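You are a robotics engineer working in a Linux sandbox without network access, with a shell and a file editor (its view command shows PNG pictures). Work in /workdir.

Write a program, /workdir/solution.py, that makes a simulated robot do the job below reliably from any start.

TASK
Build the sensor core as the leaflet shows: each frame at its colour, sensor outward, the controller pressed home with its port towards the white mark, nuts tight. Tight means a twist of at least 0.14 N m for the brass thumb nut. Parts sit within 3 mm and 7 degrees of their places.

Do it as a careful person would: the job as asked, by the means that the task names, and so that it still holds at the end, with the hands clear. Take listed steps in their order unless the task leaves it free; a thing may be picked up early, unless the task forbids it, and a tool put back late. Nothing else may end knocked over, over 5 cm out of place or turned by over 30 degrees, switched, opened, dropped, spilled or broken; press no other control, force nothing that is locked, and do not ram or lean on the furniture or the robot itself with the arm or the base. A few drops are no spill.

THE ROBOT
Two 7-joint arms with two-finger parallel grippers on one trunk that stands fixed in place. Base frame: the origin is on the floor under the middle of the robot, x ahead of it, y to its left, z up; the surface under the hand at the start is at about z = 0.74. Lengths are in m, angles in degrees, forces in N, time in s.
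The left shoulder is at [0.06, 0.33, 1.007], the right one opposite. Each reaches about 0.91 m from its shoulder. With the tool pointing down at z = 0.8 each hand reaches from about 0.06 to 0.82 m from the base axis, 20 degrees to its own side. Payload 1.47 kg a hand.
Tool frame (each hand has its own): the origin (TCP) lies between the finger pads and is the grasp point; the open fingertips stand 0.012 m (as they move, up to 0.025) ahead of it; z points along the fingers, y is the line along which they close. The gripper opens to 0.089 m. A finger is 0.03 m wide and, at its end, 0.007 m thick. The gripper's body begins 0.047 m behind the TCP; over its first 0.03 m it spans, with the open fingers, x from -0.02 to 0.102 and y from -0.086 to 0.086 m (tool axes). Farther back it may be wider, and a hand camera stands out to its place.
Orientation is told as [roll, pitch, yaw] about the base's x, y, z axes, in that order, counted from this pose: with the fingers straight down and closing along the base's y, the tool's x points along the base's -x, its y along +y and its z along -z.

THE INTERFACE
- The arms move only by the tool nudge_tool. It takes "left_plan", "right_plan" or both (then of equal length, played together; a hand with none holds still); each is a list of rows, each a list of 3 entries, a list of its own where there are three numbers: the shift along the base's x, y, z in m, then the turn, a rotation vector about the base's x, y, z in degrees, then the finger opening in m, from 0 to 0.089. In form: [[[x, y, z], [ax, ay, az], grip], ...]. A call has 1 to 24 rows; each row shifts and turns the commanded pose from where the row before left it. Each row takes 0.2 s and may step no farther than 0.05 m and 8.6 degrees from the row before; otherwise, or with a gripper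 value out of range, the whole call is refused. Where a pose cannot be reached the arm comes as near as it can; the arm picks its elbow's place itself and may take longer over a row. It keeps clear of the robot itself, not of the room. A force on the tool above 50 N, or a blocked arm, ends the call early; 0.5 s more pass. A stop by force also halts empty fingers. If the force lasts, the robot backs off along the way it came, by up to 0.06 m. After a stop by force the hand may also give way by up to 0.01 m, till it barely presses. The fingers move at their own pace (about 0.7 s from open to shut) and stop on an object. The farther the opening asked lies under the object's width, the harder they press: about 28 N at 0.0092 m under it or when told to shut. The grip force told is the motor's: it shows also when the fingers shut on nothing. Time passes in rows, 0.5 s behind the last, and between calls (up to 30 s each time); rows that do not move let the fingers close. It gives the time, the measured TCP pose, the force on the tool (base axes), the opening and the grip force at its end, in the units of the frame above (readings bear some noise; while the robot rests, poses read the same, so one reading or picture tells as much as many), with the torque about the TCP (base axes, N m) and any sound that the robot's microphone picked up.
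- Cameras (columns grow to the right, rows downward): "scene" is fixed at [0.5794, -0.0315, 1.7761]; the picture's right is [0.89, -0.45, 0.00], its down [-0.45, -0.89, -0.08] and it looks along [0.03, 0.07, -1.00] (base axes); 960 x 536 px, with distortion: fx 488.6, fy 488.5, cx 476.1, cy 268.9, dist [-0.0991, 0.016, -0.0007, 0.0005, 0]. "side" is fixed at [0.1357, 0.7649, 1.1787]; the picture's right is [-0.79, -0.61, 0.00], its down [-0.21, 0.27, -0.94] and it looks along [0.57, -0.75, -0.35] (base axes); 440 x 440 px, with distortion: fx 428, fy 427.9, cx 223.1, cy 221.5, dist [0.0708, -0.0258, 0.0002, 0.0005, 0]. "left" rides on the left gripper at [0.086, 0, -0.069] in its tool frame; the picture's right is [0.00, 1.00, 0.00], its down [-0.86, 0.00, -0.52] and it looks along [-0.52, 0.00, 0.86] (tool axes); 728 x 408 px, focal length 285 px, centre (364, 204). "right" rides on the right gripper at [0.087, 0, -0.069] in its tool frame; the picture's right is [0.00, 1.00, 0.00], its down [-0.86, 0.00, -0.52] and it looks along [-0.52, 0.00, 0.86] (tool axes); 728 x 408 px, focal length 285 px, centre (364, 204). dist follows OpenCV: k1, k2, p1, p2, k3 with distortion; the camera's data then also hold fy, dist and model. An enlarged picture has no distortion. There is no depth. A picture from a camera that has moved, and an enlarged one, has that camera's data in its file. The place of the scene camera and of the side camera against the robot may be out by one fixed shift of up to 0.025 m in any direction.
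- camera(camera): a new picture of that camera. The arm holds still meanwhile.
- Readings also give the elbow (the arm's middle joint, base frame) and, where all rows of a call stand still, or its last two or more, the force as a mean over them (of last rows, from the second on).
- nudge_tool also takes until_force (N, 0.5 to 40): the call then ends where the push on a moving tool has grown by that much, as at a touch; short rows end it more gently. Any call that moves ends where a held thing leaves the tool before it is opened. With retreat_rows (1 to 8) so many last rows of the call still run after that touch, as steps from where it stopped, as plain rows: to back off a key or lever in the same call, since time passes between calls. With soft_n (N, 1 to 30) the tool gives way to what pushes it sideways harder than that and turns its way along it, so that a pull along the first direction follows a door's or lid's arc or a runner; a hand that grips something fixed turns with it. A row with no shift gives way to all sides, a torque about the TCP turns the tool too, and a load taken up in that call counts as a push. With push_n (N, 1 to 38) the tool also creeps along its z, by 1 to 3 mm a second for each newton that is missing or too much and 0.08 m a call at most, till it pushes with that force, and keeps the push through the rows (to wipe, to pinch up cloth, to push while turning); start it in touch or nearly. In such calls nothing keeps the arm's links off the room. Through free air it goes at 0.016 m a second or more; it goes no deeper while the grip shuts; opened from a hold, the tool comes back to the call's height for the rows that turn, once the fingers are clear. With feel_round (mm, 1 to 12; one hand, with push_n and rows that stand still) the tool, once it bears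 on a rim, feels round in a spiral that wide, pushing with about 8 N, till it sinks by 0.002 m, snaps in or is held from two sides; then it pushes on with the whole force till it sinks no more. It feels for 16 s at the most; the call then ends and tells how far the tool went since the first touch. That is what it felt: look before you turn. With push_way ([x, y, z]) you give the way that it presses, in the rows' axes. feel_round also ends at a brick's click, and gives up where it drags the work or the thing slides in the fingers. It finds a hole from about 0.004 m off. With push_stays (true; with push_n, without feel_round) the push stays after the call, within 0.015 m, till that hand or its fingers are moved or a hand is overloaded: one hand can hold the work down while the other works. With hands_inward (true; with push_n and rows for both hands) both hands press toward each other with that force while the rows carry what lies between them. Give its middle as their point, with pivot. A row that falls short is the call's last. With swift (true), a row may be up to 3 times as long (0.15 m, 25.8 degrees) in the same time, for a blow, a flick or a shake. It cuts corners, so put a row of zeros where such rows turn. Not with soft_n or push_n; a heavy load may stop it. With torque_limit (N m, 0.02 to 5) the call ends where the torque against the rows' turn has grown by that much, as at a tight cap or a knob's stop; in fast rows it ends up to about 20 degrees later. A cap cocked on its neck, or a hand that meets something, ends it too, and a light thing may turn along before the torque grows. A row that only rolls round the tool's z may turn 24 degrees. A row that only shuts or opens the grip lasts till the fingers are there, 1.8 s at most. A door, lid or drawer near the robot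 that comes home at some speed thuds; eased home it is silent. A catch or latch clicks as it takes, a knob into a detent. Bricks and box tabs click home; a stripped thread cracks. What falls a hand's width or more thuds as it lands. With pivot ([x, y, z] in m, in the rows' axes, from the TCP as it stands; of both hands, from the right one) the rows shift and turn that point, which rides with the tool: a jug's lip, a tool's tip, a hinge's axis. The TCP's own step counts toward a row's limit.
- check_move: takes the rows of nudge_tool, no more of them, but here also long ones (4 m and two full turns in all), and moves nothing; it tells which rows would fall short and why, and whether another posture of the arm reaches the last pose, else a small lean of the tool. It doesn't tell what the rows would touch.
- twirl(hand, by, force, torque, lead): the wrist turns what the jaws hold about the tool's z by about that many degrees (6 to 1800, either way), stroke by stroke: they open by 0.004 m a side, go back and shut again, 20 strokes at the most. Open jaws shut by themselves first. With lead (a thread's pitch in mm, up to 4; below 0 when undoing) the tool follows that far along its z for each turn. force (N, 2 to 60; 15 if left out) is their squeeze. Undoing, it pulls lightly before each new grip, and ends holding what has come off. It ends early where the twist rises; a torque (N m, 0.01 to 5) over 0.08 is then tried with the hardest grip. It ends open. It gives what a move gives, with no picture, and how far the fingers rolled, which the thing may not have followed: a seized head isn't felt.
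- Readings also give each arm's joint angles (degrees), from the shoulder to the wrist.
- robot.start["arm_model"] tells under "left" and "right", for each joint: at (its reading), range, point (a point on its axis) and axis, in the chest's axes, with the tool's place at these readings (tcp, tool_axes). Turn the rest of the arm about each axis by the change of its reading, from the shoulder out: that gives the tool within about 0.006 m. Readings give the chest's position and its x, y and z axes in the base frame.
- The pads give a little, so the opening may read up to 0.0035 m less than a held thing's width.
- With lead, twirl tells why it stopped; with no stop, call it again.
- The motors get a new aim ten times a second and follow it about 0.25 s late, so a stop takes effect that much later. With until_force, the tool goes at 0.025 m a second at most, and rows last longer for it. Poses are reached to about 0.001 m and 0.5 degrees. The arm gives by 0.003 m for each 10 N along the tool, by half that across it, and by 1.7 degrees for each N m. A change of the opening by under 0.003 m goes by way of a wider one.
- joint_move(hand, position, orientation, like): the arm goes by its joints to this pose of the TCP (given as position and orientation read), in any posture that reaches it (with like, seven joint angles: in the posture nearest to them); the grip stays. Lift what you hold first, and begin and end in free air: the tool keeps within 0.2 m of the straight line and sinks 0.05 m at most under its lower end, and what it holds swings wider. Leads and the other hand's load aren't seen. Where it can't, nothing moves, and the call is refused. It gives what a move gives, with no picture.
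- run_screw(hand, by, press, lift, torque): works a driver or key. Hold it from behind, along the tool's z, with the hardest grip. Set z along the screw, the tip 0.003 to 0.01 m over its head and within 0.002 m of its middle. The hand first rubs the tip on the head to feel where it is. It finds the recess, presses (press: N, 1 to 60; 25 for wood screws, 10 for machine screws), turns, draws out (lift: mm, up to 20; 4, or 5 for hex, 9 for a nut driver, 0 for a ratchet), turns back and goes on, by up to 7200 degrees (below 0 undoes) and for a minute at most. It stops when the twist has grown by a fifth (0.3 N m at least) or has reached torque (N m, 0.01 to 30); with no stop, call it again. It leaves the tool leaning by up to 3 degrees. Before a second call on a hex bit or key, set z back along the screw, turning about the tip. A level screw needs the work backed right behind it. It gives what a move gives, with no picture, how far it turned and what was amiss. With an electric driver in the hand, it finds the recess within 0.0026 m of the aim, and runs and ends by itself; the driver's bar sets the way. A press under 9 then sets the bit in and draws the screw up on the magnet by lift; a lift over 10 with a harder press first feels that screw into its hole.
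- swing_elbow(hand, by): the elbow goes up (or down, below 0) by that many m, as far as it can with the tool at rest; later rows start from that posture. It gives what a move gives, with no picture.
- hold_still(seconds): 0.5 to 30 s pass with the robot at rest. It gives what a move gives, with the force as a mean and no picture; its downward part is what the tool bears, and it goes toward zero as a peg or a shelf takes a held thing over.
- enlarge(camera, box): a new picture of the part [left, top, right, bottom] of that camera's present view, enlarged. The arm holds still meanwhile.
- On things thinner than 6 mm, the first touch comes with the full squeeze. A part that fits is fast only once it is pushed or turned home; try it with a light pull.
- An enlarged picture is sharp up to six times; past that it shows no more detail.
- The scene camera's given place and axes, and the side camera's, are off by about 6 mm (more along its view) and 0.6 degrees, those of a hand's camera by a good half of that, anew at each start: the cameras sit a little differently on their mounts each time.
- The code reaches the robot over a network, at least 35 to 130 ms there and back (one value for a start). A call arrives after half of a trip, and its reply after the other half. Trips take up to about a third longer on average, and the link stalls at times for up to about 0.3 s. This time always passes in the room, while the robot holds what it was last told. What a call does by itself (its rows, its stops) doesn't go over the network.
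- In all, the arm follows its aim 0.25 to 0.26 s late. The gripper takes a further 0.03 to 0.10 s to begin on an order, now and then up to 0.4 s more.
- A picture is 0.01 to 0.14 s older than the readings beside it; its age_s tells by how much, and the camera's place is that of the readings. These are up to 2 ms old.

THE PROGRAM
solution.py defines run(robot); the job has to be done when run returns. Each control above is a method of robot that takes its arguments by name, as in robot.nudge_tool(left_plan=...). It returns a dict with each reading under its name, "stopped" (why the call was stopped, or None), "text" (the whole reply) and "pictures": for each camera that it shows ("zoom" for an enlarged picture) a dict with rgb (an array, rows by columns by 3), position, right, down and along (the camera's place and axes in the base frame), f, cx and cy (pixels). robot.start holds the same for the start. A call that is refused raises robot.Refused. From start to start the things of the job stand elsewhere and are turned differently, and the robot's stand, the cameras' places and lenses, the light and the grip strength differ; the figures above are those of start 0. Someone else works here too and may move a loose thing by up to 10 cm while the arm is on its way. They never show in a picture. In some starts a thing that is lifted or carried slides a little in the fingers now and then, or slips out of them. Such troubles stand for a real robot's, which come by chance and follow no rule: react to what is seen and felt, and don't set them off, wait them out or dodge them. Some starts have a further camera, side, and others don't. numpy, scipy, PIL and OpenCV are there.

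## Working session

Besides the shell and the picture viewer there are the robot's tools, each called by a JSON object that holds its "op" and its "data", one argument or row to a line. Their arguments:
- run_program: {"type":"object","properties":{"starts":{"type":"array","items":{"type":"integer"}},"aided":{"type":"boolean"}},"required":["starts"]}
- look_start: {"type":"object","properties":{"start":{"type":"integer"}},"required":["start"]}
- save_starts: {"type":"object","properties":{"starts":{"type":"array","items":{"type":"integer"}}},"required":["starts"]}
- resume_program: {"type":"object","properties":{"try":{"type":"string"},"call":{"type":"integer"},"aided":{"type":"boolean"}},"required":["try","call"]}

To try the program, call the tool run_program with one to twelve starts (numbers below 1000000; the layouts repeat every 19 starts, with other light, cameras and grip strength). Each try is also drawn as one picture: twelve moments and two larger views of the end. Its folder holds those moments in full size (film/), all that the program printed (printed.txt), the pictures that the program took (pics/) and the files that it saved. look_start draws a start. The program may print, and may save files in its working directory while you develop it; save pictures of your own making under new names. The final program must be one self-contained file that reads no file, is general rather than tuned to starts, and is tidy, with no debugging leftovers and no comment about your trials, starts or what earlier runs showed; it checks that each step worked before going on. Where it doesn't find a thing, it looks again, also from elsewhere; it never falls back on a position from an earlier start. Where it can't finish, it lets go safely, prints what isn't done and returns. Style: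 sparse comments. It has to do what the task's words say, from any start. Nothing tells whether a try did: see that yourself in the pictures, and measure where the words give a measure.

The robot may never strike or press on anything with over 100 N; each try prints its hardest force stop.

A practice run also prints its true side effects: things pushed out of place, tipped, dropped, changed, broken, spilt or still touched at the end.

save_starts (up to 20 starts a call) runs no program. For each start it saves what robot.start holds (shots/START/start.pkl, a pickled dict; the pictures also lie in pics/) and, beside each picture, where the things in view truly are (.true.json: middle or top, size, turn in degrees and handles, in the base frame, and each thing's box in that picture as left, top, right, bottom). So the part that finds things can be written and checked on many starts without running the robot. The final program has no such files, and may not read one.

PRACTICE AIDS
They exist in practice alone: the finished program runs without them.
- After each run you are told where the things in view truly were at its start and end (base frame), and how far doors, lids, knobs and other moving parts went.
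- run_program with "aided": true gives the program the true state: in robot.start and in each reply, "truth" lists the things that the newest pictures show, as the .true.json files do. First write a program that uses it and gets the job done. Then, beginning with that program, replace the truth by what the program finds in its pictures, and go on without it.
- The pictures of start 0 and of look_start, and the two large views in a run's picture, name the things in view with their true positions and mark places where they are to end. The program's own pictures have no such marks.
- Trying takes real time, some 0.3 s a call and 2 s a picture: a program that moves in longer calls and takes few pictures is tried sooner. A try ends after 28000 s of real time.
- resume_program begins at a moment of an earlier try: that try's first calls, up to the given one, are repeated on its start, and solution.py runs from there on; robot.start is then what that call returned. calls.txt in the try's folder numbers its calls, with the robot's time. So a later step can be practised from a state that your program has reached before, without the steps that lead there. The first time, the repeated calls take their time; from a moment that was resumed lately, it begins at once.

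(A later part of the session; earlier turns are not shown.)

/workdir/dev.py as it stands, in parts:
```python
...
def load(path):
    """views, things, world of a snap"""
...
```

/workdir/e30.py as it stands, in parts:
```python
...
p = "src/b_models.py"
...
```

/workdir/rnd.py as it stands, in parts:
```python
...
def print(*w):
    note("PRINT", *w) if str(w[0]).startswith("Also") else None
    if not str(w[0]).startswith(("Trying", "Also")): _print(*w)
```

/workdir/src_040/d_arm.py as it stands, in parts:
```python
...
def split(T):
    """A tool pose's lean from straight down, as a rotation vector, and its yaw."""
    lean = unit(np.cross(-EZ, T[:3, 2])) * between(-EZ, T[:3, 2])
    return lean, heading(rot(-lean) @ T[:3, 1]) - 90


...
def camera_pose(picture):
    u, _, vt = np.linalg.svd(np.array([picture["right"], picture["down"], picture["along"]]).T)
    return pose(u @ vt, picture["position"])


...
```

View /workdir/v/a.jpg

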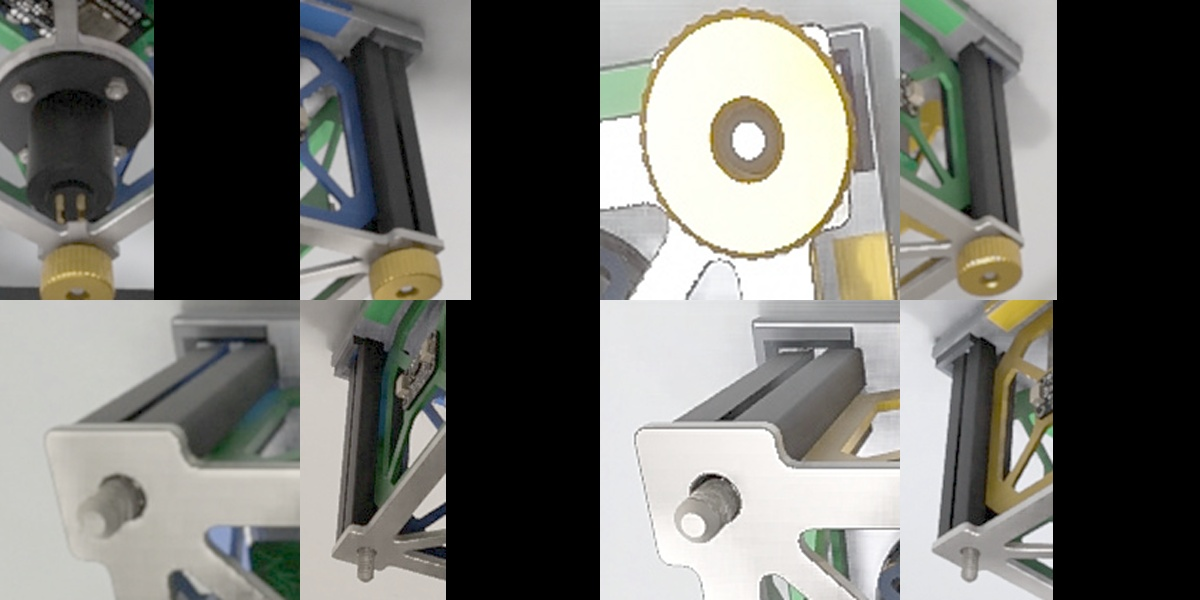

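View /workdir/v/b.jpg

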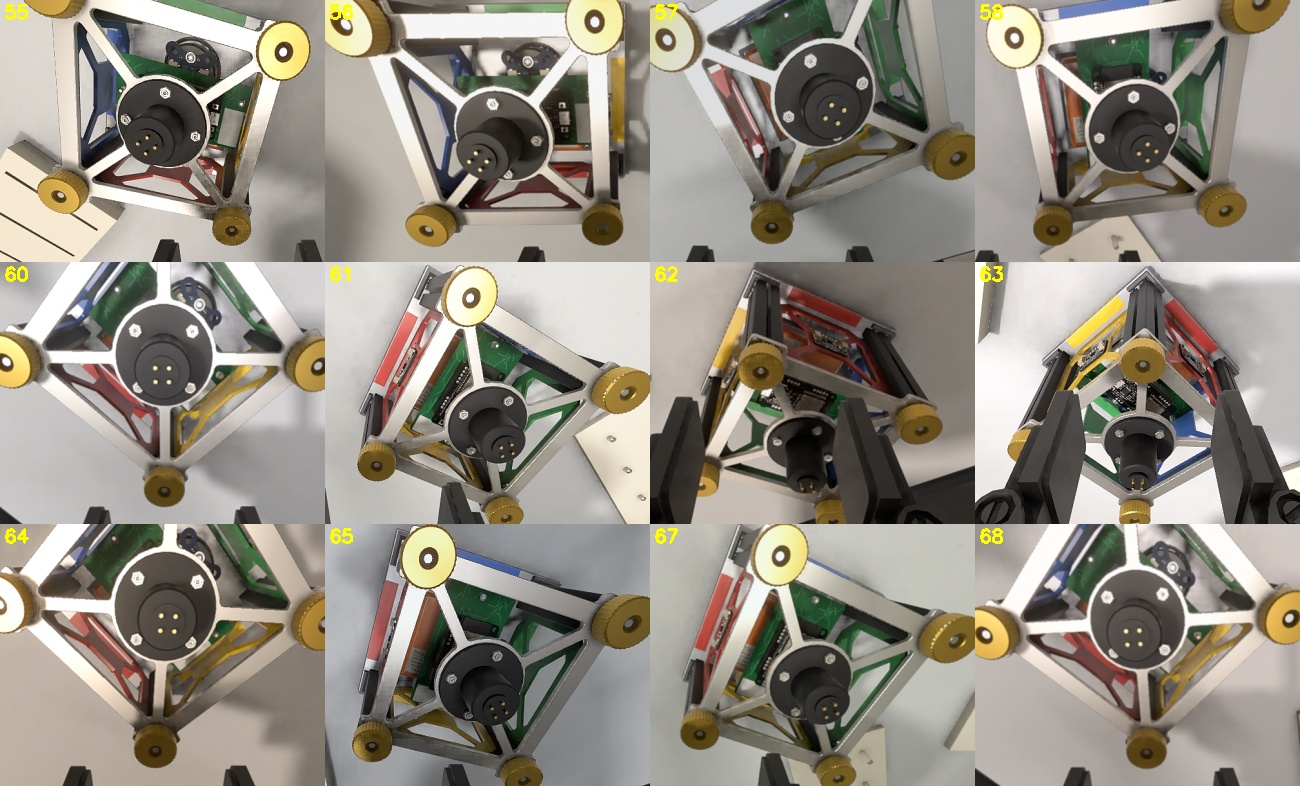

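```bash
cd /workdir && cat > t67.py <<'EOF'
import cv2,glob,numpy as np,re,json,sys
run=sys.argv[1];extra=eval(sys.argv[2]) if len(sys.argv)>2 else {}
ims=[];ends=[]
for d in sorted(glob.glob(f'/workdir/runs/{run}_start*'),key=lambda d:int(d.split('start')[1])):
    s=int(d.split('start')[1])
    ps=sorted(glob.glob(d+'/pics/*_zoom.png'),key=lambda p:int(re.findall(r'(\d+)_zoom',p)[0]))
    sc=[json.load(open(p[:-3]+'json'))['position'][2]>1.5 for p in ps]
    firsts=[i for i in range(len(ps)) if sc[i] and (i==0 or not sc[i-1])]
    i=firsts[5+extra.get(s,0)]
    im=cv2.imread(ps[i-1]);h,w=im.shape[:2]
    im=im[int(h*.15):int(h*.8),w//2-int(h*.42):w//2+int(h*.42)][::-1,::-1]
    im=cv2.resize((255*(im/255.)**.7).astype(np.uint8),(340,262),interpolation=cv2.INTER_AREA);cv2.putText(im,str(s),(4,18),0,.6,(0,0,255),2);ims.append(im)
    print(s,len(firsts),ps[i-1].split('/')[-1],end='; ')
while len(ims)%4: ims.append(ims[0]*0)
cv2.imwrite('/workdir/v/a.jpg',np.vstack([np.hstack(ims[i:i+4]) for i in range(0,len(ims),4)]),[1,92])
EOF
python3 t67.py 041 "{57:1,60:2,65:3}"; python3 -c "
import cv2,glob
print(cv2.imread(glob.glob('/workdir/runs/041_start55/film/11*')[0]).shape, cv2.imread('/workdir/runs/041_start55/film.png').shape)"
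```

```text
55 18 334_zoom.png; 56 18 309_zoom.png; 57 24 371_zoom.png; 58 18 332_zoom.png; 60 20 426_zoom.png; 61 19 310_zoom.png; 62 18 322_zoom.png; 63 18 342_zoom.png; 64 18 343_zoom.png; 65 21 494_zoom.png; 67 18 339_zoom.png; 68 18 319_zoom.png; (400, 640, 3) (1000, 1280, 3)
```

View /workdir/v/a.jpg

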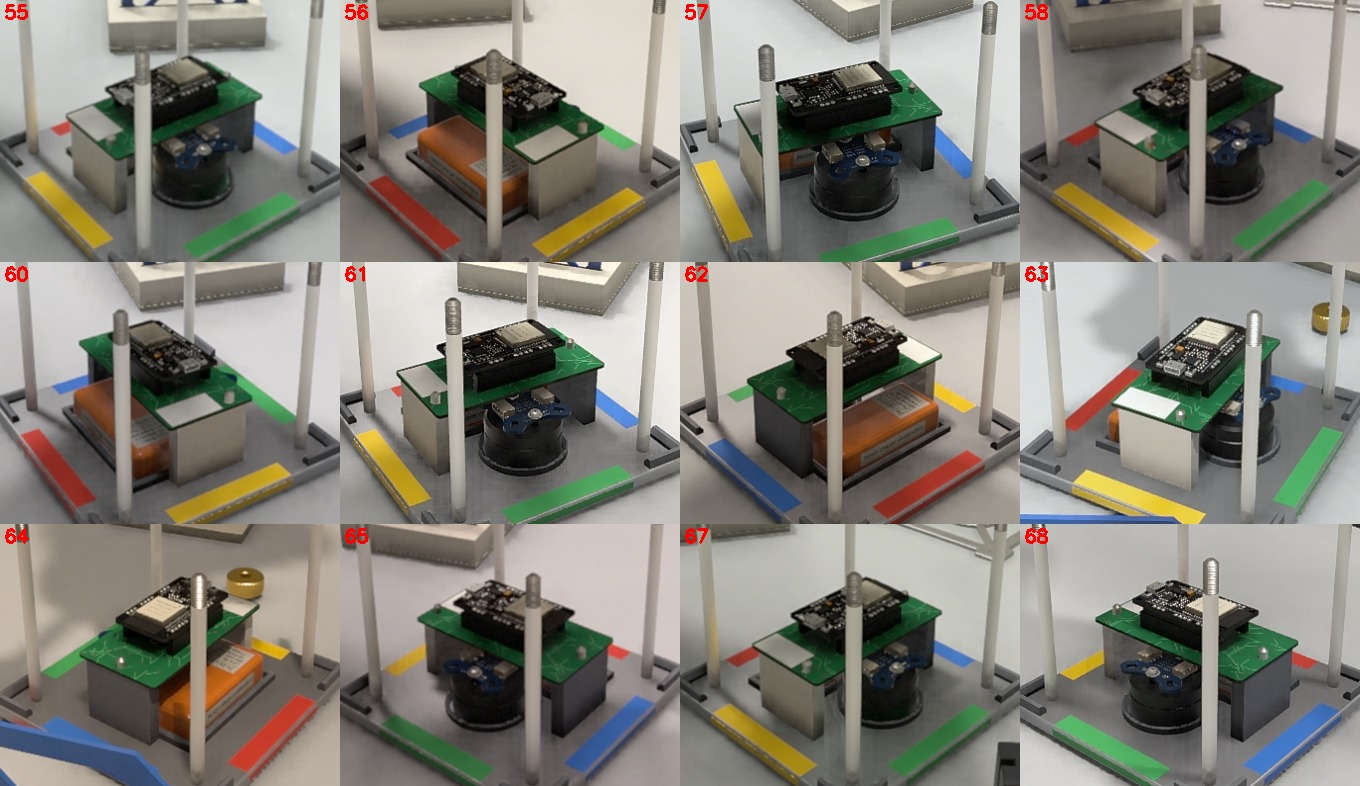

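```bash
cd /workdir && cat > t68.py <<'EOF'
import cv2,glob,numpy as np,re,sys
ims=[]
for d in sorted(glob.glob(f'/workdir/runs/{sys.argv[1]}_start*'),key=lambda d:int(d.split('start')[1])):
    ps=sorted(glob.glob(d+'/pics/*_zoom.png'),key=lambda p:int(re.findall(r'(\d+)_zoom',p)[0]))
    im=cv2.imread(ps[-1]);h,w=im.shape[:2]
    im=im[:int(h*.9),w//2-int(h*.55):w//2+int(h*.55)][::-1,::-1]
    im=cv2.resize((255*(im/255.)**.75).astype(np.uint8),(325,266),interpolation=cv2.INTER_AREA);cv2.putText(im,d.split('start')[1],(4,18),0,.6,(0,0,255),2);ims.append(im)
while len(ims)%4: ims.append(ims[0]*0)
cv2.imwrite('/workdir/v/b.jpg',np.vstack([np.hstack(ims[i:i+4]) for i in range(0,len(ims),4)]),[1,92])
EOF
python3 t68.py 041
```

```text
(no output)
```

View /workdir/v/b.jpg

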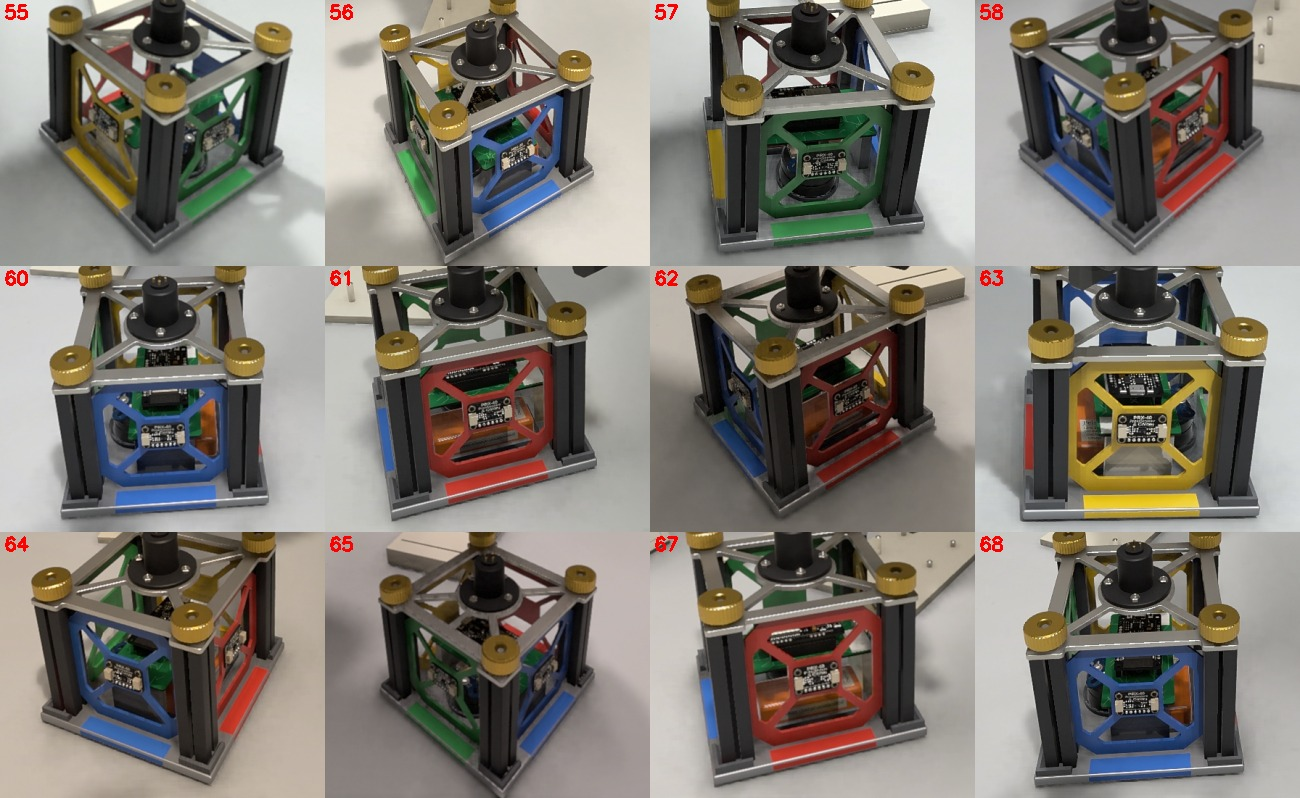

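```bash
cd /workdir && cat src/a_geom.py | head -60; cat src/d_arm.py; awk 'length>125' solution.py | wc -l; grep -n "#" solution.py | head -30
```

```text
"""Builds the sensor core: finds each part by its edges, picks it up and seats it."""
import math
from dataclasses import dataclass, replace
from functools import cached_property, lru_cache
from itertools import chain, compress, permutations, product, takewhile
from operator import itemgetter

import cv2
import numpy as np
from scipy.spatial.transform import Rotation

MM = 1e-3
TABLE = 0.74
EX, EY, EZ = np.eye(3)
DOWN = np.diag([-1.0, 1.0, -1.0])
FIRST = itemgetter(0)


class Trouble(Exception):
    """A move did not work; it is worth another try."""


class Lost(Exception):
    """The job cannot go on."""


# ---------------------------------------------------------------- geometry

def rot(vector):
    return cv2.Rodrigues(np.radians(np.asarray(vector, float)))[0]


def rotvec(R):
    return Rotation.from_matrix(R).as_rotvec(degrees=True)


def rz(angle):
    return rot(EZ * angle)


def pose(R=None, p=(0, 0, 0)):
    T = np.eye(4)
    if R is not None:
        T[:3, :3] = R
    T[:3, 3] = p
    return T


def at(x=0.0, y=0.0, z=0.0, yaw=0.0):
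    """A pose from millimetres and a heading."""
    return pose(rz(yaw), np.array([x, y, z]) * MM)


def inv(T):
    return pose(T[:3, :3].T, -T[:3, :3].T @ T[:3, 3])


def apply(T, points):
    return np.asarray(points) @ T[:3, :3].T + T[:3, 3]


# ---------------------------------------------------------------- the arms

LENS = np.array([0.0866, 0, -0.0693])
LENS_AXES = np.array([[0, -0.8563, -0.5165], [1, 0, 0], [0, -0.5165, 0.8563]])
OPEN = 0.089


def tool(p, yaw, lean=(0, 0, 0)):
    return pose(rot(lean) @ rz(yaw) @ DOWN, p)


def split(T):
    """A tool pose's lean from straight down, as a rotation vector, and its yaw."""
    lean = unit(np.cross(-EZ, T[:3, 2])) * between(-EZ, T[:3, 2])
    return lean, heading(rot(-lean) @ T[:3, 1]) - 90


def lean_of(T):
    return between(T[:3, 2], -EZ)


def wrist_point(T):
    return T[:3, 3] - 0.247 * T[:3, 2]


def footprint(T):
    """Where the tool and its camera stand over the table."""
    return apply(T, [-0.1 * EZ, LENS])[:, :2]


def way_out(T):
    """The steepest way up that runs between the fingers."""
    return unit(EZ - T[:3, 1] * T[2, 1])


def backed(T, distance):
    return shifted(T, way_out(T) * distance)


def stance(point, azimuth, distance, slant=20.0, off_axis=20.0, aside=0.0):
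    """The tool pose whose camera sees the point from that azimuth, at that slant from the vertical."""
    R = rz(azimuth + 180) @ rot(EY * (off_axis - slant)) @ DOWN
    return pose(R, point - R @ (LENS + distance * rot(-EY * off_axis) @ rot(EX * aside) @ EZ))


def zoom_box(pixels, size):
    """A box of the picture's proportions round the pixels."""
    low, high = np.clip(pixels.min(0), 0, size), np.clip(pixels.max(0), 0, size)
    half = size * np.clip(((high - low + 8) / size).max(), 1 / 6, 1) / 2
    middle = np.clip((low + high) / 2, half, size - half)
    return [int(round(v)) for v in (*(middle - half), *(middle + half))]


def camera_pose(picture):
    u, _, vt = np.linalg.svd(np.array([picture["right"], picture["down"], picture["along"]]).T)
    return pose(u @ vt, picture["position"])


HOMES = {1: tool((0.27, 0.46, 1.02), 70), -1: tool((0.31, -0.33, 1.02), -38)}


class Linkage:
    """An arm's joints, from their axes and the tool's pose at one set of angles."""

    def __init__(self, model, chest, T):
        self.zero, self.T = np.array(model["at"]), T
        self.points, self.axes = apply(chest, model["point"]), model["axis"] @ chest[:3, :3].T

    def forward(self, angles):
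        """The tool's pose, and a point and the direction of each joint's axis."""
        T, points, axes = np.eye(4), [], []
        for point, axis, angle in zip(self.points, self.axes, angles - self.zero):
            points.append(apply(T, point))
            axes.append(T[:3, :3] @ axis)
            T = T @ turned(np.eye(4), unit(axis) * angle, point)
        return T @ self.T, np.array(points), np.array(axes)

    def solve(self, goal, angles):
        """Angles near the given ones that reach the goal with the first joint kept; or None."""
        angles = np.array(angles, float)
        for _ in range(25):
            T, points, axes = self.forward(angles)
            error = np.r_[goal[:3, 3] - T[:3, 3], 0.2 * np.radians(rotvec(goal[:3, :3] @ T[:3, :3].T))]
            if norm(error) < 2e-4:
                return angles
            J = np.c_[np.cross(axes, T[:3, 3] - points), 0.2 * axes][1:]
            step = np.degrees(np.linalg.solve(J @ J.T + 2e-5 * np.eye(6), J @ error))
            angles[1:] += step * min(1, 20 / np.abs(step).max())
        return None


class Arm:
    def __init__(self, robot, readings, name):
        self.robot, self.readings, self.name = robot, readings, name
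        self.side = 1 if name == "left" else -1
        self.shoulder = np.array([0.06, 0.33 * self.side, 1.007])
        self.grip, self.aim, self.mount = min(self.gap, OPEN), self.T, np.eye(4)
        self.lens = robot.start["pictures"][name]
        self.load = self.held = self.pinch = None
        self.heard, self.balked = "", []
        chest = pose(np.array(readings["chest axes"]).T, readings["chest position"])
        self.linkage, self.wall = Linkage(readings["arm_model"][name], chest, self.T), -0.48
        self.home, self.avoid = HOMES[self.side], footprint(HOMES[-self.side])

    def read(self, what):
        return np.array(self.readings[f"{self.name}_{what}"], float)

    @property
    def T(self):
        R = Rotation.from_euler("xyz", self.read("orientation"), degrees=True).as_matrix()
        return pose(R @ DOWN, self.read("position"))

    @property
    def gap(self):
        return float(self.read("finger_gap"))

    @property
    def force(self):
        return self.read("ft_force")

    @property
    def parked(self):
        return norm(self.T[:3, 3] - self.home[:3, 3]) < 0.02

    @property
    def holds(self):
        return self.gap > max(0.0006, self.pinch.width * MM - 0.005)

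    def call(self, control, **arguments):
        reply = getattr(self.robot, control)(**arguments)
        self.readings.update(reply)
        self.heard += str(reply.get("heard", ""))
        return reply

    def wrist(self, T):
        """How far the wrist is wound, from 0 to 360; at both ends the camera faces the shoulder."""
        return (self.side * (split(T)[1] - heading(T[:3, 3] - self.shoulder)) + 10) % 360 - 10

    def stretch(self, T):
        d = wrist_point(T) - self.shoulder
        axial = d @ T[:3, 2]
        return np.hypot(axial, norm(d - axial * T[:3, 2]) - 0.076)

    def posture(self, T):
        """Joint angles for a pose, with the elbow as upright as the wall lets it be."""
        azimuth = -self.side * heading(wrist_point(T) - self.shoulder)
        angles = self.linkage.solve(T, [azimuth, 0, 0, 110, 0, 70, self.wrist(T) - 180])
        for _ in range(14):
            if angles is None or self.elbow_room(angles) > 0.025:
                break
            inward = self.linkage.solve(T, angles + np.eye(7)[0] * 4 * np.sign(angles[1]))
            if inward is None or abs(inward[6]) > 172 or self.elbow_room(inward) < self.elbow_room(angles) + 0.0005:
                break
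            angles = inward
        return None if angles is None or abs(angles[6]) > 174 else angles

    def elbow_room(self, angles):
        return self.linkage.forward(angles)[1][3, 1] - 0.135 - self.wall

    def swing(self, T, angles):
        """Goes to a pose by the joints."""
        orientation = Rotation.from_matrix(T[:3, :3] @ DOWN).as_euler("xyz", degrees=True)
        reply = self.call("joint_move", hand=self.name, position=T[:3, 3].tolist(),
                          orientation=orientation.tolist(), like=angles.tolist())
        if np.abs(self.read("joint angles") - angles).max() > 8: note("posture", angles, self.read("joint angles"))  #dbg
        self.aim = self.T if reply["stopped"] else T
        return reply["stopped"]

    def line(self, start, goal, step):
        """Poses from start to goal, turning the way round that the wrist can go."""
        (lean0, yaw0), (lean1, yaw1) = split(start), split(goal)
        swing = wrap(heading(goal[:3, 3] - self.shoulder) - heading(start[:3, 3] - self.shoulder))
        turn = self.side * (self.wrist(goal) - self.wrist(start)) + swing
        shift = goal[:3, 3] - start[:3, 3]
        count = int(max(norm(shift) / step, (norm(lean1 - lean0) + abs(turn)) / 7.5)) + 1
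        return [tool(start[:3, 3] + shift * s, yaw0 + turn * s, lean0 + (lean1 - lean0) * s)
                for s in np.arange(1, count + 1) / count]

    def rows(self, start, poses):
        return [[(b[:3, 3] - a[:3, 3]).tolist(), rotvec(b[:3, :3] @ a[:3, :3].T).tolist(), self.grip]
                for a, b in zip([start, *poses], poses)]

    def play(self, rows, **options):
        for k in range(0, len(rows), 24):
            reply = self.call("nudge_tool", **{f"{self.name}_plan": rows[k:k + 24]}, **options)
            if reply["stopped"]:
                note("stop", self.name, reply["stopped"], self.force)  #dbg
                self.aim = self.T
                break
            for shift, turn, _ in rows[k:k + 24]:
                self.aim = pose(rot(turn) @ self.aim[:3, :3], self.aim[:3, 3] + shift)
        return reply["stopped"]

    def move(self, *goals, step=0.04, **options):
        poses = [self.aim]
        for goal in goals:
            poses += self.line(poses[-1], goal, step)
        return self.play(self.rows(poses[0], poses[1:]), **options)

    def miss(self, goal, point):
        """The shift of a point in the tool frame, and the turn, that are left to reach the goal."""
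        return apply(goal, point) - apply(self.T, point), rotvec(goal[:3, :3] @ self.T[:3, :3].T)

    def steer(self, shift, turn, point, count=1, **options):
        """Shifts that point and turns about it; turns finer than the arm can make are left out."""
        turn = np.clip(np.where(np.abs(turn) > 0.3, 0.8 * turn, 0), -5, 5)
        lever = self.T[:3, :3] @ point
        shift = shift + lever - rot(turn) @ lever
        count = max(count, int(norm(shift) / 0.02) + 1)
        return self.play([[(shift / count).tolist(), (turn / count).tolist(), self.grip]] * count, **options)

    def settle(self, goal, point=np.zeros(3), within=0.7 * MM):
        for _ in range(6):
            shift, turn = self.miss(goal, point)
            if np.abs(shift).max() < within and np.abs(turn).max() < 0.45:
                return
            self.steer(0.8 * shift, turn, point)

    def fingers(self, opening):
        self.grip = float(np.clip(opening, 0, OPEN))
        self.play(self.rows(self.aim, [self.aim]))

    @property
    def hand(self):
        return hand_shape(round(self.gap / MM)), self.T

    def reaches(self, T):
        """Whether the pose is in range, clear of the trunk, the wall and the other hand, and unlike any that failed."""
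        x, y, _ = wrist_point(T)
        return (self.stretch(T) < 0.638 and abs(self.wrist(T) - 180) < (165 if self.side > 0 else 152)
                and norm((x, y) - self.shoulder[:2]) > 0.2 and (x > 0.18 or self.side * y > 0.14)
                and all(np.abs(footprint(T) - footprint(P)).max() > 0.05 for P in self.balked)
                and apply(T, hand_shape(89).corners)[:, 1].min() - 0.02 > self.wall
                and (np.linalg.norm(footprint(T)[:, None] - self.avoid, axis=-1) > [[0.21, 0.18], [0.18, 0.15]]).all())

    def works(self, T, height):
        return self.reaches(T) and self.reaches(lifted(T, height))

    def view(self, points=None, *hiders):
        """A picture from the hand's camera, enlarged round the points if there are any."""
        self.call("hold_still", seconds=0.5)
        if points is None:
            picture = self.robot.camera(camera=self.name)["pictures"][self.name]
        else:
            whole = View(self.lens, self.T @ pose(LENS_AXES, LENS) @ self.mount)
            box = zoom_box(whole.project(points), whole.size)
            picture = self.robot.enlarge(camera=self.name, box=box)["pictures"]["zoom"]
        axes = camera_pose(picture)[:3, :3]
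        camera = pose(axes, self.T[:3, 3] + axes @ LENS_AXES.T @ LENS)
        fingers = Shape()
        fingers.solids = self.hand[0].solids[:6]
        return View(picture, camera @ self.mount, [(fingers, self.T), *hiders])
1
27:# ---------------------------------------------------------------- geometry
263:# ---------------------------------------------------------------- the parts, in mm
495:# ---------------------------------------------------------------- seeing
497:# hue, its spread, and the depths of colour at which it begins to count and counts in full
799:# ---------------------------------------------------------------- the arms
1050:# ---------------------------------------------------------------- the kinds of things
1354:# ---------------------------------------------------------------- finding things
1767:# ---------------------------------------------------------------- handling things
2145:# ---------------------------------------------------------------- building
```

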